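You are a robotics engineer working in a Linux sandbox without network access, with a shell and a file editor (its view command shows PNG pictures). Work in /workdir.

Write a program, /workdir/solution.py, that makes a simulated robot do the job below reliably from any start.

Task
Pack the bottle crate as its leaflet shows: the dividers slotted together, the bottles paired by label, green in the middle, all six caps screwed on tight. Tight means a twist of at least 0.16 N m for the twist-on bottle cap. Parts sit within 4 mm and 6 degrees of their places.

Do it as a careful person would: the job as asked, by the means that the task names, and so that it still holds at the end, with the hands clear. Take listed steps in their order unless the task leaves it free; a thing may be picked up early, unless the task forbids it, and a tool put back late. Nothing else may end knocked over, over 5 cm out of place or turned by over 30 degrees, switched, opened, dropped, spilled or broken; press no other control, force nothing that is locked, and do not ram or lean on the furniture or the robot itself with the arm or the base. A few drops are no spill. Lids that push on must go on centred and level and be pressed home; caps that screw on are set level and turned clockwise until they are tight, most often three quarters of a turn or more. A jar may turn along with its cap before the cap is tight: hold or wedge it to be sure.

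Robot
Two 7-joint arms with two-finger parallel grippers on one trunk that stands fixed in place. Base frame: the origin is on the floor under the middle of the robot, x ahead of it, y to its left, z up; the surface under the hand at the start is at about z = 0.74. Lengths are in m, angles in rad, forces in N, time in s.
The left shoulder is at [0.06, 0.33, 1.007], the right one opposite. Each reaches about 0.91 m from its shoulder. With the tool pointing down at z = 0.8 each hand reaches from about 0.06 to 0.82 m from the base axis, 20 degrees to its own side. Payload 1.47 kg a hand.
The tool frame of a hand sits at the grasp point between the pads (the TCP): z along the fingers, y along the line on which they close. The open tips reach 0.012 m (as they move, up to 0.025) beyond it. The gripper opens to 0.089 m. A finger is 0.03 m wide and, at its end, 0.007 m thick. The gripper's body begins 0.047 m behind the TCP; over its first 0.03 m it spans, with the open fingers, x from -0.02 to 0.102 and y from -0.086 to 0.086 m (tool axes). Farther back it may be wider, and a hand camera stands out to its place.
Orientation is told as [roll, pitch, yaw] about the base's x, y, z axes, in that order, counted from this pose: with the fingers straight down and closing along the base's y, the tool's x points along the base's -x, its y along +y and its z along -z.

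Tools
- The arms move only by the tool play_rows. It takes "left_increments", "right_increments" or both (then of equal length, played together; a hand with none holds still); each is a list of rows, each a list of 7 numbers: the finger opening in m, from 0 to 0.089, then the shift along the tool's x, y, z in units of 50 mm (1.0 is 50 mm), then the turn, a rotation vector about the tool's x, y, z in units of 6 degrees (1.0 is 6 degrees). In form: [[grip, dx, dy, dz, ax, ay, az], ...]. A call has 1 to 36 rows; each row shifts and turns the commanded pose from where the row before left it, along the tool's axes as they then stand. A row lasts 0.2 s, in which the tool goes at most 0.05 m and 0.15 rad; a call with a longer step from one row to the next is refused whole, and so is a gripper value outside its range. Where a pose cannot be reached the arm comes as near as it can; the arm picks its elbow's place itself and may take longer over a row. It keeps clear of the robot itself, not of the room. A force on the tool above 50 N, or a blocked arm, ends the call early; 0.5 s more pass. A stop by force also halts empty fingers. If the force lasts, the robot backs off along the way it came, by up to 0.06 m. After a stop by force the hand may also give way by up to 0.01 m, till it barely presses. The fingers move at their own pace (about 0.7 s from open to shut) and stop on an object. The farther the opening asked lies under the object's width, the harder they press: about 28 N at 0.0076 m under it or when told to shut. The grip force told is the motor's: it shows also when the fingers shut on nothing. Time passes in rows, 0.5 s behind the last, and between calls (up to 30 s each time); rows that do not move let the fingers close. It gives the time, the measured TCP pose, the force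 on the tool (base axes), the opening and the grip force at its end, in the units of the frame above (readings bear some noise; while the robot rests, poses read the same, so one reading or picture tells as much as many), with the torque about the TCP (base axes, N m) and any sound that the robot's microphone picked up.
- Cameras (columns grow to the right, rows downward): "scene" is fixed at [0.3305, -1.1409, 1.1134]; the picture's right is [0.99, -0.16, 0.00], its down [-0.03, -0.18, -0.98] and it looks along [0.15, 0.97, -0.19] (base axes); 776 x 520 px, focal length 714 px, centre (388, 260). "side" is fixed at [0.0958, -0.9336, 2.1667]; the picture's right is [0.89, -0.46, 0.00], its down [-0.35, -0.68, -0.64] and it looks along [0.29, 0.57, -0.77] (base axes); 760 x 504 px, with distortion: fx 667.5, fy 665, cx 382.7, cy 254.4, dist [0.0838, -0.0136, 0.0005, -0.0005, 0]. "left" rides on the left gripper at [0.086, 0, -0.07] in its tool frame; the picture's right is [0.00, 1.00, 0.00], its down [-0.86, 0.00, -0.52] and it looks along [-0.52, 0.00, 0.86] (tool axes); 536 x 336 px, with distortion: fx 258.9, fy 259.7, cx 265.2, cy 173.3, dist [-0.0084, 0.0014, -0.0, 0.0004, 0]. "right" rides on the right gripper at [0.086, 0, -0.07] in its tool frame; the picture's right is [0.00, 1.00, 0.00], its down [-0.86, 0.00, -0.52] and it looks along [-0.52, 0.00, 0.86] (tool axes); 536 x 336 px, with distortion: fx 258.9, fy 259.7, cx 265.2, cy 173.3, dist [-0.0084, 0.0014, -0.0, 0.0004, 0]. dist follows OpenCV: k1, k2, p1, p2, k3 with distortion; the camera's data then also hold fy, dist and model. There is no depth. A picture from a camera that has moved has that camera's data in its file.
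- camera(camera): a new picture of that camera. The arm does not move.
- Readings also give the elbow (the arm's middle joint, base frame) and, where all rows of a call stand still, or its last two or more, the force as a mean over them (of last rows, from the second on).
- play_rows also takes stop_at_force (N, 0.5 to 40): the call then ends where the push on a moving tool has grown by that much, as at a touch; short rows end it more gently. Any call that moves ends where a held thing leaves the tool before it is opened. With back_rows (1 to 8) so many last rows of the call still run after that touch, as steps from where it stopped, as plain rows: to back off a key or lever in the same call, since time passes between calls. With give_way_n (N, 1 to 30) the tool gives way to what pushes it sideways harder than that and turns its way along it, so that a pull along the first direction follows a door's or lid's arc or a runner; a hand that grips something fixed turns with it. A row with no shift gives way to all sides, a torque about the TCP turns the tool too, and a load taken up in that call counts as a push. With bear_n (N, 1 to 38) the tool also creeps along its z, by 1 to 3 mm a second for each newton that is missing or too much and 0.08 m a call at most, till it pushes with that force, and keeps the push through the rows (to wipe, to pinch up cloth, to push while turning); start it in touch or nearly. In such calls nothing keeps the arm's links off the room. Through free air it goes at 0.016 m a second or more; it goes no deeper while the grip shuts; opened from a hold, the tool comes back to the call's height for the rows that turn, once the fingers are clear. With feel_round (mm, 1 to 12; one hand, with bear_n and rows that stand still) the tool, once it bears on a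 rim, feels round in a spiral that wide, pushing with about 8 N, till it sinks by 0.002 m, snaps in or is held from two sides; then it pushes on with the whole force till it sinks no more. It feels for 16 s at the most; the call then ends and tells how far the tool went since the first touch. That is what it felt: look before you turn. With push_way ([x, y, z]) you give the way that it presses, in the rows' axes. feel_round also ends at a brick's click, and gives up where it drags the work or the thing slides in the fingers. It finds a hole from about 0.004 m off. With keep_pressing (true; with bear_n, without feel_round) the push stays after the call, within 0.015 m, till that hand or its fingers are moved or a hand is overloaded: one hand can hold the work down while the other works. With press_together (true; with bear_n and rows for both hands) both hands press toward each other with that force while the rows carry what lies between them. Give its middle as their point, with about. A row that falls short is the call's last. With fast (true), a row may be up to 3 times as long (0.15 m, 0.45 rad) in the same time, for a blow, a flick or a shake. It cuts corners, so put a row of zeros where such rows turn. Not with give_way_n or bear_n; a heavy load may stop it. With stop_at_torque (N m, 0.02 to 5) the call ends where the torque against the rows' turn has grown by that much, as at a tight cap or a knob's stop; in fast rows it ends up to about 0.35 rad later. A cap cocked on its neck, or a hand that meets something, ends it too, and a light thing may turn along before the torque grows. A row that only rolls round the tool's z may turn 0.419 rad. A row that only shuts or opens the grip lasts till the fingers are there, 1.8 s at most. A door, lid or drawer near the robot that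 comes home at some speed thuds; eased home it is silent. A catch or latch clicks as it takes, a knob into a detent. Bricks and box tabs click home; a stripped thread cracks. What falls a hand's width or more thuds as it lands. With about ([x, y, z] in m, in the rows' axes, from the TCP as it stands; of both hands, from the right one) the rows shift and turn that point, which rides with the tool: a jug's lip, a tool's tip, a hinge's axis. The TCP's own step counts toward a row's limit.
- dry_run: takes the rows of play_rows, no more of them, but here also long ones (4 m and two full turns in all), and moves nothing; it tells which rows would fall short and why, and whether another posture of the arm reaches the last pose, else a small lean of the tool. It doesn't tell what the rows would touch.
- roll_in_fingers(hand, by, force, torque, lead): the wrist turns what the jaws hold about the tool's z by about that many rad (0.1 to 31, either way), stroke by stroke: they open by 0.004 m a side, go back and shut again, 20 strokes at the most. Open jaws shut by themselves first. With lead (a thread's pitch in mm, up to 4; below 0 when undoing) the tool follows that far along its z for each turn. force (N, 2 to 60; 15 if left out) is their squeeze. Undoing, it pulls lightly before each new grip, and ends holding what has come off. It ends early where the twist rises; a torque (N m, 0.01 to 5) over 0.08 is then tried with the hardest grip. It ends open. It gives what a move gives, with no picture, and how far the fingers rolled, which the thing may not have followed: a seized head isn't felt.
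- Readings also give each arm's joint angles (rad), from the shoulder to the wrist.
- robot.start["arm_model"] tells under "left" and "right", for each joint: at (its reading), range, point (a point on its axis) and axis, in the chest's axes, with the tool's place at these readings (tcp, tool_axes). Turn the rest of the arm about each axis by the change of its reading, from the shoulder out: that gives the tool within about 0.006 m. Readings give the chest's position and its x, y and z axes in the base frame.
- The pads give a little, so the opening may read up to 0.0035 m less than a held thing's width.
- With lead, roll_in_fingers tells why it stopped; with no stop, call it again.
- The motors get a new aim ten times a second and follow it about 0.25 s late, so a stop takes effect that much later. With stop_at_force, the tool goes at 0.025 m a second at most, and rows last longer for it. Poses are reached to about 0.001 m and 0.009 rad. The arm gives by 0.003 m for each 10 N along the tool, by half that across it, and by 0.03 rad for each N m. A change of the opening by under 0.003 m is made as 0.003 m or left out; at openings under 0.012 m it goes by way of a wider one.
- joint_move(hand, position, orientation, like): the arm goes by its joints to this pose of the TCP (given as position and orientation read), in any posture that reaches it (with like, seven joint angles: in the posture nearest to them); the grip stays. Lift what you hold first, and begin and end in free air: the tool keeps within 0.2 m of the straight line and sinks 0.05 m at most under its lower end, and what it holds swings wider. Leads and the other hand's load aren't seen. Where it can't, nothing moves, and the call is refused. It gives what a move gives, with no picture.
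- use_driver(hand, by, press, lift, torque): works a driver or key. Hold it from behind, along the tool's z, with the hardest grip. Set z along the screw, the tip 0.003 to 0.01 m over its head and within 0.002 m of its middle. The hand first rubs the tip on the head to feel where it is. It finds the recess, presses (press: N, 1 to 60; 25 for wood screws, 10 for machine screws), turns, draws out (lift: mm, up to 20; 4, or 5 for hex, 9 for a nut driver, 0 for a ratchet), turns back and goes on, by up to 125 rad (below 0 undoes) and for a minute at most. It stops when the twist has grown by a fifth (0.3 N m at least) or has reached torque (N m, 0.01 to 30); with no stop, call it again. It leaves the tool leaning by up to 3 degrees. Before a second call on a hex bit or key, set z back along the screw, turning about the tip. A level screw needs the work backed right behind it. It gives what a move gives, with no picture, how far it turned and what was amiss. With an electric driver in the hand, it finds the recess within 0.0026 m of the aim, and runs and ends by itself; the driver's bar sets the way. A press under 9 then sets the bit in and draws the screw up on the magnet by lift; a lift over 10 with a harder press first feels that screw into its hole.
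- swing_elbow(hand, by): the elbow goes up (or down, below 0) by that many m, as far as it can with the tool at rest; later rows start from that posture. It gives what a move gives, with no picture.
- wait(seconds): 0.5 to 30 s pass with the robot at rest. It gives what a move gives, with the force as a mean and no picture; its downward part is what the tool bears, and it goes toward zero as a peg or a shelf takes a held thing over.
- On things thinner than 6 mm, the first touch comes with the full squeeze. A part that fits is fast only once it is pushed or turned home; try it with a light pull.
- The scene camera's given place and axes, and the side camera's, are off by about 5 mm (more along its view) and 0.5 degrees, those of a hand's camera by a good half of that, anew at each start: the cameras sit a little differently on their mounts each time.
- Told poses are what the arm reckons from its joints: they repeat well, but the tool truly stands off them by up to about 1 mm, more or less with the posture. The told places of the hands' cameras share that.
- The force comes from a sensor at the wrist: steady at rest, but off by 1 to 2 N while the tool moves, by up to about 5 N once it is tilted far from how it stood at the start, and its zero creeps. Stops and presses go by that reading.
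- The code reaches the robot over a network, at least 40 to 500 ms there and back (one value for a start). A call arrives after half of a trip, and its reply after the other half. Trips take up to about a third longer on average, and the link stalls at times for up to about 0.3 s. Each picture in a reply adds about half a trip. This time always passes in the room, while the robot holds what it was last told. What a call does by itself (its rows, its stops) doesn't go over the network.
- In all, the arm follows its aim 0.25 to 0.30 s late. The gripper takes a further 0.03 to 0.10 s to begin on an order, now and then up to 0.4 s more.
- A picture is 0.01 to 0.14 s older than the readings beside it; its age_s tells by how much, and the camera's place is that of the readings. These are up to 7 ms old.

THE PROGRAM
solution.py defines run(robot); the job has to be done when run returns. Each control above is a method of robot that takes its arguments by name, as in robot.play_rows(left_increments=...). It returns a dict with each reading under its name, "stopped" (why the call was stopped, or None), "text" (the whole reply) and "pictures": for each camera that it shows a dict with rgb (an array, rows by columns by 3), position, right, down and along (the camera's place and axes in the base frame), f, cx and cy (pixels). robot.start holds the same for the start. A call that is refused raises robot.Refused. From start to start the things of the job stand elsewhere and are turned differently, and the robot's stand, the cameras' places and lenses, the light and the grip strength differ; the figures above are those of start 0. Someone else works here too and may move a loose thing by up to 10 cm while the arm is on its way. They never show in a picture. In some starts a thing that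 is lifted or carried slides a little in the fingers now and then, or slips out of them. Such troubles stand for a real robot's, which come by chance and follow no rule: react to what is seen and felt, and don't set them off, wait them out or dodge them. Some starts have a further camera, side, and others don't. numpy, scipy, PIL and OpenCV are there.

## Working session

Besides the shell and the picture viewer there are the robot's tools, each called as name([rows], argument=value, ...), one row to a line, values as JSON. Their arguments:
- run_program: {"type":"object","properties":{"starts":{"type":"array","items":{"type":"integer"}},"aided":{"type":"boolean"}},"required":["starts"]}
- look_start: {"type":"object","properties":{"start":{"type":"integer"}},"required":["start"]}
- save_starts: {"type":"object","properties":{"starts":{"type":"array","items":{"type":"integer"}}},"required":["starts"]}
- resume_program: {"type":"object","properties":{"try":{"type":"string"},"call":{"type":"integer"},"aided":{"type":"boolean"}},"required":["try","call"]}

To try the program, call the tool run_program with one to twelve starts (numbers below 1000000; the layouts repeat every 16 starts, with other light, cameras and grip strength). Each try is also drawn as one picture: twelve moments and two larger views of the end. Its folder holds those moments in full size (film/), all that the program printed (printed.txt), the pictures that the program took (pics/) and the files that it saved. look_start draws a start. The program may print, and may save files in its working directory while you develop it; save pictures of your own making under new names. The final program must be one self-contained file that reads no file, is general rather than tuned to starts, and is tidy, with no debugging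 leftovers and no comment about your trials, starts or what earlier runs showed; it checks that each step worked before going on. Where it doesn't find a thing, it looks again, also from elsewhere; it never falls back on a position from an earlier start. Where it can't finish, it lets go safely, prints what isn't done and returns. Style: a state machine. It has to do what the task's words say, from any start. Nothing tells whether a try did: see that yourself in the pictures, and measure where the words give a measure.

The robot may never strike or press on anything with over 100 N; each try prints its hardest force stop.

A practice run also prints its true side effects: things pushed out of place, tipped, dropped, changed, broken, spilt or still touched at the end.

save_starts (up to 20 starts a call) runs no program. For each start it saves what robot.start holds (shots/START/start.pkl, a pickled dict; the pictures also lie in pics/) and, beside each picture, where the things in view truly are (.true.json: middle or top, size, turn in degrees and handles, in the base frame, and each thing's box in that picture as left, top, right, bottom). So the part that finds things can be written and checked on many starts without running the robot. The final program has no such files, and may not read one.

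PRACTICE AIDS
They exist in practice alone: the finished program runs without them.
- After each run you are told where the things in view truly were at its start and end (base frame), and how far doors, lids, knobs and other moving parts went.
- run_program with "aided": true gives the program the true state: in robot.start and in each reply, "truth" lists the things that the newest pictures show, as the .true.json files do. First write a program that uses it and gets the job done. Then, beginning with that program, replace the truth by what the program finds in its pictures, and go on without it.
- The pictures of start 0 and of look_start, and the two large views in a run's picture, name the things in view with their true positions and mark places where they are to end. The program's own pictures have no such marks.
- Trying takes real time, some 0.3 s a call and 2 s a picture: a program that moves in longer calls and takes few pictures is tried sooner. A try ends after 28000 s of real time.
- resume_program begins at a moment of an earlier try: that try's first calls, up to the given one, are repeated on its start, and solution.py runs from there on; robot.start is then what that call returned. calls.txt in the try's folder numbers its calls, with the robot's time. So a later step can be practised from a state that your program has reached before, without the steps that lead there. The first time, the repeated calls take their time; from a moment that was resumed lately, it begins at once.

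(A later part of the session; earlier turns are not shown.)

```bash
cd /workdir && cat p_core.py
```

```text
"""Pack a bottle crate as its leaflet shows: dividers, red, green and blue pair, caps.

The empty crate is set lengthwise where both hands reach every cell.  The right hand fits
the dividers and the caps, the left hand the bottles.  Each cap is tightened from above
while the other hand holds its bottle from the side.  All places come from the hand cameras.
"""
from collections import Counter
from dataclasses import dataclass, field, replace
from enum import Enum, IntEnum, auto

import cv2
import numpy as np
from scipy.spatial.transform import Rotation

# The things, in m and N.
TABLE = 0.74
CRATE_HALF = np.array([0.101, 0.0695])
WALL = 0.008
FLOOR = TABLE + WALL
RIM = TABLE + 0.075
CELL = 0.063
DIVIDERS = {"long divider": 0.184, "short divider": 0.121}
DIVIDER_H, DIVIDER_T = 0.062, 0.003
RACK_HALF = np.array([0.062, 0.06])
RACK_PITCH, RACK_POSTS = 0.042, 0.047
RACK_SLOTS = {1: "long divider", 0: "short divider", -1: "short divider"}
BOTTLE_R, NECK_R, MOUTH_R, LIP = 0.027, 0.0165, 0.0152, 0.0025
LABEL_H = (0.016, 0.091)
BOTTLE_H, NECK_H, BODY_H = 0.148, 0.123, 0.094
CAP_R, CAP_H = 0.02, 0.016
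CAP_BASE = FLOOR + 0.1355

# The leaflet's plan, in the crate's frame and in the leaflet's order.
SEATS = [(0.0, 0.0, 0.0), (CELL / 2, 0.0, np.pi / 2), (-CELL / 2, 0.0, np.pi / 2)]
LABELS = {1: "red", 0: "green", -1: "blue"}
CELLS = [(column, row) for column in LABELS for row in (-1, 1)]

# The robot.
OPEN = 0.089
WRIST_REACH, WRIST_BACK, WRIST_ASIDE = 0.638, 0.247, 0.076
WRIST_ROLL, EASY_ROLL = 2.82, 1.7
CAMERA_TILT = 0.545
REST_POSTURE = [-0.2, 0.1, 0.0, 1.65, 0.0, 1.45, -0.9]
SIDE_POSTURE = [-0.4, 0.3, 0.0, 2.0, 1.3, 1.8, -2.4]
TRAVEL_Z = 0.95
SINK_STEP = 0.016
MARGIN = 0.004
TOOL_DOWN = np.diag([-1.0, 1.0, -1.0])
TIGHT_TWIST = 0.26


class Trouble(Exception):
    """A step did not work as it should."""


# ------------------------------------------------------------------ geometry

def heading(angle):
    return np.array([np.cos(angle), np.sin(angle)])


def wrap(angle, period=2 * np.pi):
    return (angle + period / 2) % period - period / 2


def dist(a, b):
    return float(np.hypot(a[0] - b[0], a[1] - b[1]))


def placed(place, points):
    """Base coordinates of points (2D or 3D) given in the frame of place = (x, y, yaw)."""
    out = np.array(points, float)
    c, s = heading(place[2])
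    out[..., :2] = out[..., :2] @ np.array([[c, s], [-s, c]]) + place[:2]
    return out


def within(place, points):
    """The reverse of placed."""
    out = np.array(points, float)
    c, s = heading(place[2])
    out[..., :2] = (out[..., :2] - place[:2]) @ np.array([[c, -s], [s, c]])
    return out


def raised(pose, height):
    return np.add(pose, [0, 0, height, 0, 0])


def backed(pose, distance):
    """The pose shifted level toward its yaw, which is where the hand leans with a pitch above 0."""
    return np.add(pose, [*(distance * heading(pose[3])), 0, 0, 0])


def lattice(*axes):
    return np.stack(np.meshgrid(*axes, indexing="ij"), -1).reshape(-1, len(axes))


def tool_axes(yaw, pitch, roll=0.0):
    return Rotation.from_euler("xyz", [roll, pitch, yaw]).as_matrix() @ TOOL_DOWN


def block(place, half, top):
    """A solid that stands on the table: x, y, yaw, half sizes, corner radius, top."""
    return (*place, *half, 0.0, top)


def post(xy, radius, top):
    return (xy[0], xy[1], 0.0, 0.0, 0.0, radius, top)


def gaps(points, solids):
    """Distance from each point to the nearest solid; below 0 inside one."""
    out = np.full(points.shape[:-1], 1.0)
    for *place, half_x, half_y, radius, top in solids:
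        over = np.abs(within(place, points[..., :2])) - [half_x, half_y]
        flat = np.linalg.norm(np.maximum(over, 0), axis=-1) + np.minimum(over.max(-1), 0) - radius
        out = np.minimum(out, np.maximum(flat, points[..., 2] - top))
    return out


def finger_parts(opening):
    """One finger and its links, in the tool's frame, as convex pieces."""
    tip = 0.025 - 0.013 * (max(opening, 0) / OPEN) ** 2.5
    backs = [0, 0.017, 0.034, 0.038, 0.042, 0.049, 0.056, 0.063, 0.07]
    levels = [lattice([-0.016, 0, 0.016], [opening / 2, opening / 2 + thick], [tip - back])
              for back, thick in zip(backs, np.interp(backs, [0, 0.034, 0.042, 0.07], [0.008, 0.009, 0.02, 0.042]))]
    return [np.vstack(pair) for pair in zip(levels, levels[1:])]


def hand_points(pose, opening):
    """Points on the fingers, their links, the gripper's body and its cameras."""
    parts = [lattice([-0.038, 0, 0.038], np.linspace(-0.052, 0.052, 5), [-0.075, -0.11, -0.15]),
             lattice([0.065, 0.085, 0.105], [-0.022, 0, 0.022], [-0.05, -0.09]),
             lattice([-0.072, -0.05], [-0.022, 0, 0.022], [-0.1, -0.14])]
    parts += [side * piece for piece in finger_parts(opening) for side in ([1, 1, 1], [1, -1, 1])]
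    return np.vstack(parts) @ tool_axes(*pose[3:]).T + pose[:3]


# ------------------------------------------------------------------ what is known

class Stage(IntEnum):
    EMPTY = 0
    BOTTLE = 1
    CAPPED = 2
    TIGHT = 3


def name_of(kind):
    return f"{kind} bottle" if kind in LABELS.values() else kind


@dataclass(eq=False)
class Thing:
    """A loose cap, or a loose bottle named by its label's colour.

    A cap that has fallen may lie raised, and tilted about its middle by a level rotation vector.
    """
    kind: str
    xy: np.ndarray
    base: float = TABLE
    tilt: tuple = (0.0, 0.0)

    def flat(self):
        return self.base == TABLE and not any(self.tilt)

    def on_edge(self):
        return np.hypot(*self.tilt) > 1

    def solid(self):
        radius, height = (CAP_R, CAP_H) if self.kind == "cap" else (BOTTLE_R, BOTTLE_H)
        return post(self.xy, radius, self.base + height + radius * np.sin(np.hypot(*self.tilt)))


@dataclass
class World:
    """Where things stand and how far the job has come.

    A place is (x, y, yaw).  The extent is the hull of where things first stood, so it lies on the table.
    """
    crate: np.ndarray = None
    rack: np.ndarray = None
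    extent: np.ndarray = None
    racked: list = field(default_factory=lambda: list(RACK_SLOTS))
    fitted: int = 0
    loose: list = field(default_factory=list)
    stage: dict = field(default_factory=lambda: dict.fromkeys(CELLS, Stage.EMPTY))

    def middle(self, cell, crate=None):
        return placed(self.crate if crate is None else crate, [cell[0] * CELL, cell[1] * CELL / 2])

    def seat(self, index):
        return np.array([*placed(self.crate, SEATS[index][:2]), self.crate[2] + SEATS[index][2]])

    def slot(self, slot):
        return np.array([*placed(self.rack, [slot * RACK_PITCH, 0]), self.rack[2] + np.pi / 2])

    def cells(self, *stages):
        return [cell for cell in CELLS if self.stage[cell] in stages]

    def next_cell(self):
        return min(CELLS, key=self.stage.get)

    def needs(self, cell):
        """The loose things that a cell still lacks, in their order."""
        return [LABELS[cell[0]], "cap"][self.stage[cell]:]

    def progress(self):
        return self.fitted + sum(self.stage.values())

    def crate_solids(self):
        solids = [block(self.crate, CRATE_HALF, RIM)]
        for cell in self.cells(Stage.BOTTLE, Stage.CAPPED, Stage.TIGHT):
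            solids += [post(self.middle(cell), BOTTLE_R, FLOOR + (BODY_H + NECK_H) / 2),
                       post(self.middle(cell), CAP_R, CAP_BASE + CAP_H)]
        return solids

    def rack_solids(self):
        """The rack's plate, which fingertips may graze, its posts and its dividers."""
        solids = [block(self.rack, RACK_HALF, FLOOR - MARGIN)]
        solids += [block((*placed(self.slot(slot), [end, 0]), self.rack[2]), (0.009, 0.008), FLOOR + 0.02)
                   for slot in RACK_SLOTS for end in (-RACK_POSTS, RACK_POSTS)]
        return solids + [block(self.slot(slot), (DIVIDERS[RACK_SLOTS[slot]] / 2, DIVIDER_T), FLOOR + DIVIDER_H)
                         for slot in self.racked]

    def solids(self, but=None):
        return self.crate_solids() + self.rack_solids() + [t.solid() for t in self.loose if t is not but]


# ------------------------------------------------------------------ arms

class Arm:
    """One arm, with the kind of thing that it carries and its hold on that.

    A pose is (x, y, z, yaw, pitch); yaw counts on past a half turn.  A hold is the pose that the
    tool has while the thing stands upright at the origin, with yaw and y left out: (x, z, pitch).
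    """

    def __init__(self, robot, name):
        self.robot, self.name = robot, name
        self.side = 1 if name == "left" else -1
        self.reply = robot.start
        self.shoulder = np.add(robot.start["chest position"], [0.06, 0.33 * self.side, 0])
        self.rest = np.array([0.55, 0.42 * self.side, 1.08, 0.75 * np.pi * self.side, 0])
        self.opening = OPEN
        self.load = self.hold = None
        self.aim = self.frame()
        self.pose = np.array([*self.aim[0], 0, 0])

    def reading(self, key):
        return np.array(self.reply[f"{self.name}_{key}"], float)

    def frame(self):
        """The measured place and axes of the tool."""
        roll, pitch, yaw = self.reading("orientation")
        return self.reading("position"), tool_axes(yaw, pitch, roll)

    def bearing(self, xy):
        return np.arctan2(xy[1] - self.shoulder[1], xy[0] - self.shoulder[0])

    def easy_yaw(self, xy):
        """The yaw in the middle of the wrist's range over xy."""
        return self.bearing(xy) + self.side * np.pi

    def yaw_range(self, xy):
        return self.easy_yaw(xy) + np.array([-WRIST_ROLL, WRIST_ROLL])

    def yaws(self, xy, yaw, period=2 * np.pi):
        """Those of yaw + k * period that the wrist allows over xy, the nearest first."""
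        low, high = self.yaw_range(xy)
        allowed = np.arange(low + (yaw - low) % period, high, period)
        return sorted(allowed, key=lambda a: abs(a - self.pose[3]))

    def spare(self, pose):
        """How much farther the arm could stretch at this pose."""
        axis = tool_axes(*pose[3:])[:, 2]
        offset = np.asarray(pose[:3]) - WRIST_BACK * axis - self.shoulder
        along = offset @ axis
        return WRIST_REACH - np.hypot(along, np.linalg.norm(offset - along * axis) - WRIST_ASIDE)

    def in_reach(self, pose):
        """The pose, drawn toward the shoulder as far as needed."""
        pose = np.array(pose, float)
        for _ in range(4):
            pose[:2] += min(self.spare(pose), 0) * heading(self.bearing(pose))
        return pose

    def rate(self, pose, opening, solids):
        """How good a pose is: below 0 out of reach or in a thing, higher with more room and less turning."""
        room = gaps(hand_points(pose, opening), solids).min() - MARGIN
        if self.spare(pose) < 0 or room < 0:
            return min(self.spare(pose), room)
        strain = max(abs(pose[3] - self.easy_yaw(pose)) - EASY_ROLL, 0)
        return 1 + min(room, 0.02) - 0.001 * abs(pose[3] - self.pose[3]) - 0.02 * strain

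    def play(self, rows, **options):
        rows = [[float(v) for v in (self.opening, *row)] for row in rows]
        for first in range(0, len(rows), 36):
            self.reply = self.robot.play_rows(**{f"{self.name}_increments": rows[first:first + 36]}, **options)
            if self.reply["stopped"]:
                break
        return self.reply["stopped"]

    def adopt(self):
        """Take the measured pose for the commanded one."""
        self.aim = self.frame()
        place, axes = self.aim
        level = axes[:, 1] if axes[2, 2] < -0.3 else np.cross(axes[:, 2], [0, 0, 1])
        yaw = self.pose[3] + wrap(np.arctan2(-level[0], level[1]) - self.pose[3])
        pitch = np.arctan2(-axes[:2, 2] @ heading(yaw), -axes[2, 2])
        self.pose = np.array([*place, yaw, pitch])

    def error(self):
        place, axes = self.frame()
        return np.linalg.norm(place - self.aim[0]), Rotation.from_matrix(axes.T @ self.aim[1]).magnitude()

    def unroll(self):
        """The rows that bring the fingers' closing line back to the level."""
        axes = tool_axes(*self.pose[3:])
        turn = Rotation.from_matrix(self.aim[1].T @ axes).as_rotvec()
        count = int(np.linalg.norm(turn) / 0.12 + 0.87)
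        if count:
            self.aim = self.aim[0], axes
        return [[0, 0, 0, *(turn / count / np.radians(6))] for _ in range(count)]

    def move(self, *poses, step=0.04, touch=None):
        """Go through the poses.  With touch (N), stop at a contact and tell whether there was one."""
        rows = self.unroll()
        for goal in map(self.in_reach, poses):
            start, change = self.pose, goal - self.pose
            only_rolls = np.abs(np.delete(change, 3)).max() < 1e-9 and np.allclose(self.aim[1], tool_axes(*start[3:]))
            count = max(np.linalg.norm(change[:3]) / step, -change[2] / SINK_STEP,
                        np.hypot(*change[3:]) / (0.4 if only_rolls else 0.13), 1)
            for pose in np.linspace(start, goal, int(np.ceil(count)) + 1)[1:]:
                place, axes = self.in_reach(pose)[:3], tool_axes(*pose[3:])
                turn = Rotation.from_matrix(self.aim[1].T @ axes).as_rotvec()
                rows.append([*((place - self.aim[0]) @ self.aim[1] / 0.05), *(turn / np.radians(6))])
                self.aim = place, axes
            self.pose = goal
        stopped = self.play(rows, **({"stop_at_force": touch} if touch else {}))
        shift, turn = self.error()
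        if touch and stopped and "as was asked" in stopped:
            way = change[:3] / max(np.linalg.norm(change[:3]), 1e-9)
            self.pose[:3] += way * (way @ (self.frame()[0] - self.pose[:3]))
            self.aim = self.pose[:3].copy(), self.aim[1]
            return True
        if stopped or shift > 0.008 or turn > 0.06:
            self.adopt()
            raise Trouble(stopped or f"the {self.name} hand fell short by {shift:.3f} m and {turn:.2f} rad")
        return False

    def blocked(self, pose, force):
        """Creep to a pose; tell whether something stops the hand on its way, and again at a second go."""
        return all(self.move(pose, step=0.005, touch=force) for _ in range(2))

    def at(self, xy=None, z=None, yaw=None, pitch=None):
        """The commanded pose with some of its parts replaced."""
        new = [*((None, None) if xy is None else xy[:2]), z, yaw, pitch]
        return np.array([old if value is None else value for old, value in zip(self.pose, new)])

    def travel(self, pose, step=0.04):
        """Go up, across with the hand and its load above the bottles, and down."""
        hang = self.hold[1] if self.load else 0.1 * np.sin(self.pose[4]) ** 2
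        height = TRAVEL_Z + max(hang - 0.035, 0)
        over = np.array(pose, float)
        over[2] = max(over[2], height)
        way = [self.at(z=height)] if self.pose[2] < height - 0.002 else []
        self.move(*way, over, *([pose] if over[2] > pose[2] else []), step=step)

    def settle(self, pose):
        """Go to a nearby pose in free air and take out what error remains."""
        self.move(pose, step=0.02)
        for _ in range(2):
            shift, turn = self.error()
            if shift < 0.0009 and turn < 0.008:
                break
            self.aim = self.frame()
            self.move(pose)

    def roll(self, angle, step, **options):
        """Turn clockwise about the tool's axis; tell why it stopped early, if it did."""
        count = int(np.ceil(abs(angle) / step))
        yaw = self.pose[3]
        stopped = self.play([[0, 0, 0, 0, 0, angle / count / np.radians(6)]] * count, **options)
        self.pose[3] = yaw - angle / 2
        self.adopt()
        return stopped

    def jaws(self, opening):
        self.opening = opening
        if self.play([[0] * 6]):
            self.adopt()
        return float(self.reading("grip_width"))

    def twist(self):
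        """The torque about the vertical on the resting tool."""
        if self.play([[0] * 6] * 3):
            self.adopt()
        return self.reading("torque")[2]

    def has_bottle(self):
        return self.load in LABELS.values()

    def lean(self, pitch):
        """That pitch, unless a bottle has to be kept upright."""
        return self.hold[2] if self.has_bottle() else pitch

    def sideways(self):
        return self.pose[4] > 1.25

    def strained(self):
        """Whether the upper arm has wound far round, or the wrist has flipped."""
        angles = self.reading("joint angles")
        return abs(angles[2]) > 1.3 or angles[5] < 0

    def swing(self, pose, posture):
        """Go to a pose by the joints."""
        self.reply = self.robot.joint_move(hand=self.name, position=[float(v) for v in pose[:3]], like=posture,
                                           orientation=[0.0, float(pose[4]), float(pose[3])])
        self.pose = np.array(pose, float)
        self.adopt()
        if self.reply["stopped"]:
            raise Trouble(self.reply["stopped"])

    def park(self):
        """Get out of the other hand's way and, unless that might spill a bottle, into an easy posture."""
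        if np.linalg.norm(self.pose[:3] - self.rest[:3]) > 0.01:
            try:
                self.travel([*self.rest[:3], np.clip(self.pose[3], *self.yaw_range(self.rest)), self.lean(0)])
            except Trouble:
                if self.has_bottle() or self.pose[2] < TRAVEL_Z + 0.03:
                    raise
            if not self.has_bottle():
                self.swing(self.rest, REST_POSTURE)

    def face_inward(self):
        """Point the fingers level, toward the other hand."""
        self.park()
        self.swing([0.52, 0.33 * self.side, 1.05, np.pi / 2 * self.side, np.pi / 2], SIDE_POSTURE)
```

```bash
cd /workdir && cat p_vision.py
```

```text
# ------------------------------------------------------------------ pictures

# Middle hue, half width of the hue (degrees) and least saturation.
COLOURS = {"wood": (27, 11, 0.27), "gold": (47, 10, 0.42), "red": (2, 14, 0.35),
           "green": (135, 35, 0.28), "blue": (222, 22, 0.36), "vivid": (0, 200, 0.27)}


class View:
    """A picture of a hand camera, balanced on its greys."""

    def __init__(self, picture, frame, opening, mount, load):
        self.picture, self.frame, self.load = picture, frame, load
        rgb = cv2.GaussianBlur(np.asarray(picture["rgb"], np.float32), (0, 0), 0.9)
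        some = rgb[::4, ::4].reshape(-1, 3)
        greys = some[(some.max(1) > 30) & (some.max(1) < 235) & (some.min(1) > 0.75 * some.max(1))]
        cast = np.median(greys / greys.mean(1, keepdims=True), 0) if len(greys) > 100 else 1
        self.rgb = rgb / cast * np.float32(110 / max(rgb.mean(), 1))
        self.masks = {}
        self.remount(mount)
        self.blind = np.zeros(rgb.shape[:2], np.float32)
        fingers = [side * finger for finger in finger_parts(opening) for side in ([1, 1, 1], [1, -1, 1])]
        self.blind = self.cover([finger @ frame[1].T + frame[0] for finger in fingers])

    def remount(self, mount):
        """Apply a correction of the camera's place and turn, given in the tool's axes."""
        picture, tool = self.picture, self.frame[1]
        self.place = picture["position"] + tool @ mount[:3]
        self.axes = Rotation.from_rotvec(tool @ mount[3:]).as_matrix() @ np.transpose(
            [picture["right"], picture["down"], picture["along"]])

    def project(self, points):
        picture = self.picture
        seen_from = (points - self.place) @ self.axes
        x, y = np.moveaxis(np.clip(seen_from[..., :2] / np.maximum(seen_from[..., 2:], 0.01), -3, 3), -1, 0)
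        k1, k2, p1, p2 = picture["dist"][:4] if picture.get("dist") is not None else (0, 0, 0, 0)
        r2 = np.minimum(x * x + y * y, 2)
        gain = 1 + k1 * r2 + k2 * r2 ** 2
        x, y = x * gain + 2 * p1 * x * y + p2 * (r2 + 2 * x * x), y * gain + 2 * p2 * x * y + p1 * (r2 + 2 * y * y)
        return np.stack([x * picture["f"] + picture["cx"], y * picture.get("fy", picture["f"]) + picture["cy"]], -1)

    def mask(self, colour):
        """From 0 to 1, how well each pixel has the colour."""
        if colour not in self.masks:
            hue, saturation, value = cv2.split(cv2.cvtColor(self.rgb, cv2.COLOR_RGB2HSV))
            middle, half, least = COLOURS[colour]
            self.masks[colour] = (np.clip((half - np.abs(wrap(hue - middle, 360))) / 6 + 0.5, 0, 1)
                                  * np.clip((saturation * value / (value + 5) - least) / 0.16 + 0.5, 0, 1))
        return self.masks[colour]

    def cover(self, parts):
        """1 on and around the fingers and these convex parts, else 0."""
        image = self.blind.copy()
        for part in parts:
            hull = cv2.convexHull(np.int32(np.round(self.project(part))))
            cv2.fillConvexPoly(image, hull, 1)
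            cv2.polylines(image, [hull], True, 1, 5)
        return image


def sample(image, pixels, outside=0.0):
    return cv2.remap(image, np.float32(pixels), None, cv2.INTER_LINEAR, borderValue=outside)


class Eyes:
    def __init__(self, robot):
        self.robot = robot
        self.mounts = {}

    def view(self, arm):
        picture = self.robot.camera(camera=arm.name)["pictures"][arm.name]
        load = [in_hand(arm.frame())(arm.hold, part) for part in parts_of(arm.load)] if arm.load else []
        return View(picture, arm.frame(), float(arm.reading("grip_width")), self.mounts.get(arm.name, np.zeros(6)), load)


# ------------------------------------------------------------------ shapes and their outlines

@dataclass
class Shape:
    """Convex parts of one colour, in a frame at the middle of the thing's base."""
    parts: list
    colour: str
    mouth: bool = False
    label: bool = False


def box(half, low, high, x=0.0):
    return lattice([x - half[0], x + half[0]], [-half[1], half[1]], [low, high])


def circle(radius, height, count=40):
    return np.c_[radius * heading(np.arange(count) * 2 * np.pi / count).T, np.full(count, height)]


CRATE = Shape([box(CRATE_HALF, 0, RIM - TABLE)], "wood")
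CRATE_FLOOR = lattice(np.linspace(-1, 1, 11), np.linspace(-1, 1, 9), [0]) * [*CRATE_HALF, 0]
CAP = Shape([np.vstack([circle(CAP_R, 0), circle(CAP_R, CAP_H - 0.0012), circle(CAP_R - 0.0012, CAP_H)])], "gold")
MOUTH = Shape([], "vivid", mouth=True)
BOTTLE_PARTS = [np.vstack([circle(BOTTLE_R, 0), circle(BOTTLE_R, BODY_H), circle(NECK_R, NECK_H)]),
                np.vstack([circle(NECK_R, NECK_H), circle(NECK_R, BOTTLE_H)])]


def shape_of(kind):
    if kind == "cap":
        return CAP
    if kind in DIVIDERS:
        return Shape([box((DIVIDERS[kind] / 2, DIVIDER_T / 2), 0, DIVIDER_H)], "wood")
    return Shape([np.vstack([circle(BOTTLE_R, h) for h in LABEL_H])], kind, mouth=True, label=True)


def parts_of(kind):
    return BOTTLE_PARTS if kind in LABELS.values() else shape_of(kind).parts


def rack_shape(racked):
    dividers = [box((DIVIDER_T / 2, DIVIDERS[RACK_SLOTS[slot]] / 2), WALL, WALL + DIVIDER_H, slot * RACK_PITCH)
                for slot in racked]
    return Shape([box(RACK_HALF, 0, WALL), *dividers], "wood")


def standing(base):
    """Maps a shape's points to the base frame, for a place (x, y) or (x, y, yaw) at this height."""
    return lambda place, points: placed(np.append(place, 0), points) + [0, 0, base]


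def lying(values, points):
    """Maps a cap's points to the base frame, for its place, base and tilt."""
    middle = np.array([0, 0, CAP_H / 2])
    return Rotation.from_rotvec([*values[3:], 0]).apply(points - middle) + middle + values[:3]


def in_hand(frame):
    """Maps a shape's points to the base frame, for a hold."""
    return lambda hold, points: (points - [hold[0], 0, hold[1]]) @ tool_axes(0, hold[2]) @ frame[1].T + frame[0]


def scenery(world, but=None):
    """The convex parts of all that is known to stand about, except "crate", "rack" or a loose thing."""
    things = [(t.xy, t.base, parts_of(t.kind)) for t in world.loose if t is not but]
    if but != "rack" and world.rack is not None:
        things.append((world.rack, TABLE, rack_shape(world.racked).parts))
    if but != "crate" and world.crate is not None:
        things.append((world.crate, TABLE, CRATE.parts))
    things += [(world.middle(cell), FLOOR, BOTTLE_PARTS) for cell in CELLS if world.stage[cell] >= Stage.BOTTLE]
    things += [(world.middle(cell), CAP_BASE, CAP.parts) for cell in CELLS if world.stage[cell] >= Stage.CAPPED]
    return [standing(base)(place, part) for place, base, parts in things for part in parts]


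def across(tangents):
    normals = tangents[:, ::-1] * [1, -1]
    return normals / np.maximum(np.linalg.norm(normals, axis=1, keepdims=True), 1e-9)


def outline(view, shape, put):
    """Points on the lines that a shape shows, their outward normals in the picture, and which are on a mouth."""
    groups = []
    pixels = [np.float32(view.project(put(part))) for part in shape.parts]
    corners = [cv2.convexHull(p, returnPoints=False)[:, 0] for p in pixels]
    for index, (part, p, first) in enumerate(zip(shape.parts, pixels, corners)):
        second = np.roll(first, -1)
        ends = np.r_[0, np.cumsum(np.linalg.norm(p[second] - p[first], axis=1))]
        along = np.interp(np.arange(1, ends[-1] - 1e-3, 3), ends, np.arange(len(ends)))
        side, share = along.astype(int), (along % 1)[:, None]
        points = part[first[side]] * (1 - share) + part[second[side]] * share
        normals = across(p[second[side]] - p[first[side]]) * np.sign(cv2.contourArea(p[first], True))
        beyond = view.project(put(points)) + 3 * normals
        free = np.ones(len(points), bool)
        for other in set(range(len(pixels))) - {index}:
            hull = pixels[other][corners[other]]
            free &= np.array([cv2.pointPolygonTest(hull, tuple(b), False) < 0 for b in beyond], bool)
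        if shape.label:
            eye = view.place - put(np.zeros(3))
            free &= points[:, 2] < LABEL_H[1] - 0.001
            free &= dist(eye, (0, 0)) > 0.045
        groups.append((points[free], normals[free], False))
    for wanted, radius, height, is_mouth in ((shape.label, BOTTLE_R, LABEL_H[1], False), (shape.mouth, MOUTH_R, BOTTLE_H, True)):
        if wanted:
            points = circle(radius, height, 72)
            there = put(points)
            p = view.project(there)
            normals = across(np.roll(p, -1, 0) - np.roll(p, 1, 0))
            facing = np.sum((there - there.mean(0)) * (view.place - there), 1) / radius
            shown = is_mouth | (facing > 0.08 * np.linalg.norm(view.place - there, axis=1))
            groups.append((points[shown], normals[shown], is_mouth))
    return (np.vstack([g[0] for g in groups]), np.vstack([g[1] for g in groups]),
            np.concatenate([np.full(len(g[0]), g[2]) for g in groups]))


def evidence(view, shape, put, hidden, reach):
    """For the visible points of an outline: how much each half pixel along the normal looks like that line."""
    points, normals, on_mouth = outline(view, shape, put)
    pixels = view.project(put(points))
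    if len(points):
        shown = sample(hidden, pixels[:, None] + [[-4], [4]] * normals[:, None], 1.0).max(1) < 0.5
        points, normals, on_mouth, pixels = points[shown], normals[shown], on_mouth[shown], pixels[shown]
    if not len(points):
        return points, normals, np.zeros((0, 4 * reach + 1))
    line = pixels[:, None] + np.arange(-2 * reach - 11, 2 * reach + 12)[:, None] / 2 * normals[:, None]
    rgb, inside = sample(view.rgb, line), sample(view.mask(shape.colour), line)
    known = sample(hidden, line, 1.0) < 0.5

    def shifted(values, by):
        return values[:, 11 + by:values.shape[1] - 11 + by]

    step = np.linalg.norm(shifted(rgb, 1) - shifted(rgb, -1), axis=2)
    step *= np.clip(2 * (np.maximum(shifted(inside, -4), shifted(inside, -7)) - shifted(inside, 7)), 0, 1)
    pale = rgb[..., 2] + 0.5 * (rgb[..., 1] - rgb[..., 0])
    lip = min(LIP * view.picture["f"] / np.linalg.norm(put(points[-1]) - view.place), 7)
    pale = cv2.blur(pale, (int(lip / 2) * 2 + 1, 1))
    rises = [shifted(pale, 0) - shifted(pale, side * int(lip + 3.5)) for side in (-1, 1)]
    ridge = np.maximum(sum(rises) / 2, 0) * np.clip(np.minimum(*rises) / 4 + 0.5, 0, 1)
    return points, normals, np.where(on_mouth[:, None], ridge, step) * (shifted(known, 4) & shifted(known, -4))


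def slopes(function, values):
    """The derivatives of an array-valued function by each of its arguments, along a new last axis."""
    base = function(values)
    return np.stack([(function(values + 1e-5 * unit) - base) / 1e-5 for unit in np.eye(len(values))], -1)


def measure(views, shape, put, values, hidden, reach):
    """The evidence of all views, and how many pixels each point moves along its normal with each value."""
    strengths, moves = [], []
    for view, covered in zip(views, hidden):
        points, normals, strength = evidence(view, shape, lambda p: put(values, p), covered, reach)
        strengths.append(strength)
        moves.append(slopes(lambda v: np.sum(view.project(put(v, points)) * normals, 1), values))
    return np.vstack(strengths), np.vstack(moves)


def peaks(strength):
    """Offset in pixels, and weight, of the best line near the middle of each profile."""
    offsets = (np.arange(strength.shape[1]) - strength.shape[1] // 2) / 2
    left, middle, right = strength[:, :-2], strength[:, 1:-1], strength[:, 2:]
    merit = middle * (middle >= left) * (middle > right) / (1 + (offsets[1:-1] / 2) ** 2)
    pick = np.arange(len(strength)), merit.argmax(1)
    bend = np.maximum(2 * middle[pick] - left[pick] - right[pick], 1e-6)
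    fine = np.clip((right[pick] - left[pick]) / bend / 4, -0.25, 0.25)
    return offsets[1:-1][pick[1]] + fine, (merit[pick] > 0) * middle[pick] ** 2 / (middle[pick] ** 2 + 9)


def solve(moves, offsets, weights, lag, spread, tolerance):
    """One robust least-squares step, drawn back toward the first guess (lag away, known to spread)."""
    prior, change = np.diag(1 / np.square(spread)), np.zeros(len(lag))
    for _ in range(4):
        kept = weights / (1 + ((offsets - moves @ change) / tolerance) ** 2) ** 2
        normal = moves.T @ (kept[:, None] * moves) + prior
        change = np.linalg.solve(normal, moves.T @ (kept * offsets) - prior @ lag)
    return change, np.sqrt(np.diag(np.linalg.inv(normal)))


@dataclass
class Fit:
    """The values found, the share of the outline that the pictures bear out, and each value's uncertainty."""
    values: np.ndarray
    support: float
    doubt: np.ndarray

    def require(self, support, what):
        if self.support < support or self.doubt[:2].max() > 0.002:
            raise Trouble(f"the {what} is not seen")
        return self.values


def fit(views, shape, put, guess, spread, others=(), held=False):
    """Find the values near the guess for which the shape's outline lies on the lines in the views."""
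    hidden = [view.blind if held else view.cover([*others, *view.load]) for view in views]
    values, spread = np.array(guess, float), np.array(spread)
    moves = measure(views, shape, put, values, hidden, 1)[1]
    if len(moves) < 15:
        return Fit(values, 0.0, spread)
    widths = np.percentile(np.abs(moves), 90, axis=0) * spread
    reach = int(min(np.linalg.norm(widths), 60)) + 2
    strength, moves = measure(views, shape, put, values, hidden, reach)
    crests = (strength >= cv2.dilate(strength, np.ones((1, 5)))) * strength / (strength + 5)
    votes = cv2.GaussianBlur(np.pad(crests, ((0, 0), (8, 8))), (15, 1), 2.2)
    finest = 14 if len(values) < 5 else 1
    tries = lattice(*(np.linspace(-s, s, 2 * int(min(w / 1.5, finest)) + 3) for s, w in zip(spread, widths)))
    rows = np.arange(0, len(moves), 1 + len(moves) // 300)
    columns = np.clip(np.float32(2 * tries) @ np.float32(moves[rows].T) + 2 * reach + 8.5, 0, votes.shape[1] - 1)
    score = votes[rows, columns.astype(np.int32)].sum(1)
    values += tries[np.argmax(score * (1 - 0.03 * np.sum((tries / spread) ** 2, 1)))]
    for tolerance in (3, 2, 1.5, 1.5):
        strength, moves = measure(views, shape, put, values, hidden, 3)
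        offsets, weights = peaks(strength)
        change, doubt = solve(moves, offsets, weights, values - guess, spread / 2, tolerance)
        values += change
    return Fit(values, np.sum((weights > 0.5) & (np.abs(offsets - moves @ change) < 1.2)) / (len(moves) + 5), doubt)


# ------------------------------------------------------------------ finding things

def candidates(views, colour, solids, heights, yaws, count, others=()):
    """Rough places of a thing: its cross-sections are matched against maps of its colour at their heights."""
    step = 0.004
    axes = np.arange(0.16, 1.12, step), np.arange(-0.64, 0.76, step)
    ground = lattice(*axes).reshape(len(axes[0]), len(axes[1]), 2)
    total, watchers = np.zeros((2, len(heights), *ground.shape[:2]), np.float32)
    for view in views:
        shown = 1 - view.cover([*others, *view.load])
        for layer, z in enumerate(heights):
            pixels = view.project(np.dstack([ground, np.full(ground.shape[:2], z)]))
            total[layer] += sample(view.mask(colour) * shown, pixels)
            watchers[layer] += sample(shown, pixels)
    maps = total / (watchers + 0.3)
    half = int((max(np.hypot(s[0], s[1]) + np.hypot(s[3], s[4]) + s[5] for s in solids) + 0.024) / step)
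    patch = lattice(*[np.arange(-half, half + 1) * step] * 2, [0]).reshape(2 * half + 1, -1, 3)
    scores = np.zeros((len(yaws), *ground.shape[:2]))
    for score, yaw in zip(scores, yaws):
        for plan, z in zip(maps, heights):
            gap = gaps(within((0, 0, yaw), patch), [solid for solid in solids if solid[-1] > z])
            inner, outer = gap <= 0, (gap > 0.008) & (gap < 0.024)
            score += cv2.filter2D(plan, -1, np.float32(inner / inner.sum() - outer / outer.sum()))
    best, found = scores.max(0), []
    for _ in range(count):
        at = np.unravel_index(best.argmax(), best.shape)
        if best[at] < 0.04 * len(heights):
            break
        found.append(np.array([*ground[at], yaws[scores[:, at[0], at[1]].argmax()]]))
        best[np.linalg.norm(ground - ground[at], axis=2) < 0.03] = 0
    return found


def fit_crate(views, world, spread=(0.014, 0.014, 0.08)):
    return fit(views, CRATE, standing(TABLE), world.crate, spread, scenery(world, "crate"))


def fit_rack(views, world):
    return fit(views, rack_shape(world.racked), standing(TABLE), world.rack, (0.015, 0.015, 0.12), scenery(world, "rack"))


def fit_thing(views, world, thing, spread):
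    others = scenery(world, thing) if thing.kind == "cap" else ()
    put = standing(TABLE) if thing.flat() else lambda xy, points: lying([*xy, thing.base, *thing.tilt], points)
    return fit(views, shape_of(thing.kind), put, thing.xy, (spread, spread), others)


def fit_fallen(views, world, cap):
    """The place, base and tilt of a cap that may lie in any way."""
    tilts = [(0, 0)] + [angle * heading(turn) for angle, count in ((0.6, 8), (1.4, 4)) for turn in np.arange(count) * np.pi / 4]
    others = scenery(world, cap)
    return max((fit(views, CAP, lying, [*cap.xy, cap.base, *tilt], (0.008, 0.008, 0.008, 0.3, 0.3), others) for tilt in tilts),
               key=lambda one: one.support)


def fit_top(views, world, cell, stage):
    """The mouth, or the cap, of the bottle in a cell."""
    shape, base = (CAP, CAP_BASE) if stage >= Stage.CAPPED else (MOUTH, FLOOR)
    return fit(views, shape, standing(base), world.middle(cell), (0.008, 0.008))


def fit_hold(view, frame, kind, hold):
    return fit([view], shape_of(kind), in_hand(frame), hold, (0.008, 0.008, 0.12), held=True)


def upturned(view, hold):
    """Whether a held cap shows its open side: a bright far rim above a shaded inner wall."""
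    inner, rim = (in_hand(view.frame)(hold, circle(radius, CAP_H)[np.arange(-6, 7)]) for radius in (0.016, 0.018))
    brightness = np.log(sample(view.rgb, view.project(np.stack([inner, rim])))[..., :2].mean(2) + 3)
    return np.median(brightness[1] - brightness[0]) > 0.26


def best_of(fits, support, count=1):
    """The places of the best supported fits that lie apart."""
    places = []
    for one in sorted(fits, key=lambda f: -f.support):
        if one.support > support and all(dist(one.values, place) > 0.035 for place in places):
            places.append(one.values)
    return places[:count]


def find_crate(views, world, support):
    yaws = np.radians(np.arange(-90, 90, 6))
    colour = "wood" if max(world.stage.values()) == Stage.EMPTY else "vivid"
    guesses = candidates(views, colour, [block((0, 0, 0), CRATE_HALF, RIM)], [TABLE, RIM - 0.001], yaws, 6)
    fits = [fit_crate(views, replace(world, crate=guess)) for guess in guesses]
    return next(iter(best_of(fits, support)), None)


def find_rack(views, world):
    guesses = candidates(views, "wood", [block((0, 0, 0), RACK_HALF, RIM)], [FLOOR], np.radians(np.arange(-45, 45, 6)),
                         3, scenery(world))
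    fits = [fit_rack(views, replace(world, rack=guess + [0, 0, quarter * np.pi / 2]))
            for guess in guesses for quarter in range(4)]
    return next(iter(best_of(fits, 0.6)), None)


def find_loose(views, world, kind, count):
    """Up to count caps, or bottles of one colour, that stand on the table clear of all that is known."""
    if kind == "cap":
        guesses = candidates(views, "gold", [post((0, 0), CAP_R, RIM)], [TABLE + CAP_H / 2], [0], count + 3, scenery(world))
    else:
        guesses = candidates(views, kind, [post((0, 0), BOTTLE_R, RIM)], TABLE + np.array([0.03, 0.05, 0.07]), [0], 10)
    fits = [fit_thing(views, world, Thing(kind, guess[:2]), 0.008 if kind == "cap" else 0.024) for guess in guesses]
    fits = [one for one in fits if gaps(np.append(one.values, 0), world.solids()) > 0.012]
    return [Thing(kind, xy) for xy in best_of(fits, 0.48 if kind == "cap" else 0.35, count)]


def find_fallen(views, world):
    """A list of the most likely cap that lies tilted or on top of something, if there is one."""
    guesses = [Thing("cap", guess[:2], base) for base in (TABLE + 0.008, TABLE + 0.022) for guess in
               candidates(views, "gold", [post((0, 0), CAP_R, RIM)], [base + CAP_H / 2], [0], 2, scenery(world, "rack"))]
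    fits = [fit_fallen(sorted(views, key=lambda view: dist(view.place, cap.xy))[:5], world, cap) for cap in guesses]
    return [Thing("cap", values[:2], values[2], tuple(values[3:]))
            for values in best_of([one for one in fits if -0.003 < one.values[2] - TABLE < 0.04], 0.58)]


def fit_mount(views, crate):
    """The correction of a camera's mount that makes its views of the crate agree.  They are left corrected."""
    put, matches = standing(TABLE), []

    def floating(values, points):
        return standing(TABLE + values[3])(values[:3], points)

    for view in views:
        own = fit([view], CRATE, floating, [*crate, 0], (0.018, 0.018, 0.05, 0.006))
        if own.support > 0.55:
            points, normals, strength = evidence(view, CRATE, lambda p: floating(own.values, p), view.blind, 3)
            offsets, weights = peaks(strength)
            lines = np.sum(view.project(floating(own.values, points)) * normals, 1) + offsets
            matches.append((view, points, normals, lines, weights))
    if len(matches) < 5:
        raise Trouble("the crate is not seen from all round")

    def misses(values):
        """Values: the crate's place, the mount, and by how many pixels outlines look too large."""
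        for view in views:
            view.remount(values[3:9])
        return np.concatenate([np.sum(view.project(put(values[:3], points)) * normals, 1) + values[9] - lines
                               for view, points, normals, lines, _ in matches])

    guess = np.r_[crate, np.zeros(7)]
    spread = np.r_[0.01, 0.01, 0.1, [0.003] * 3, [0.005] * 3, 0.5]
    values, weights = guess.copy(), np.concatenate([match[-1] for match in matches])
    for tolerance in (30, 3, 1.5, 1):
        values += solve(slopes(misses, values), -misses(values), weights, values - guess, spread, tolerance)[0]
    if np.average(np.abs(misses(values)) < 1.2, weights=weights) < 0.8:
        raise Trouble("the pictures of the crate do not agree")
    return values[3:9]
```

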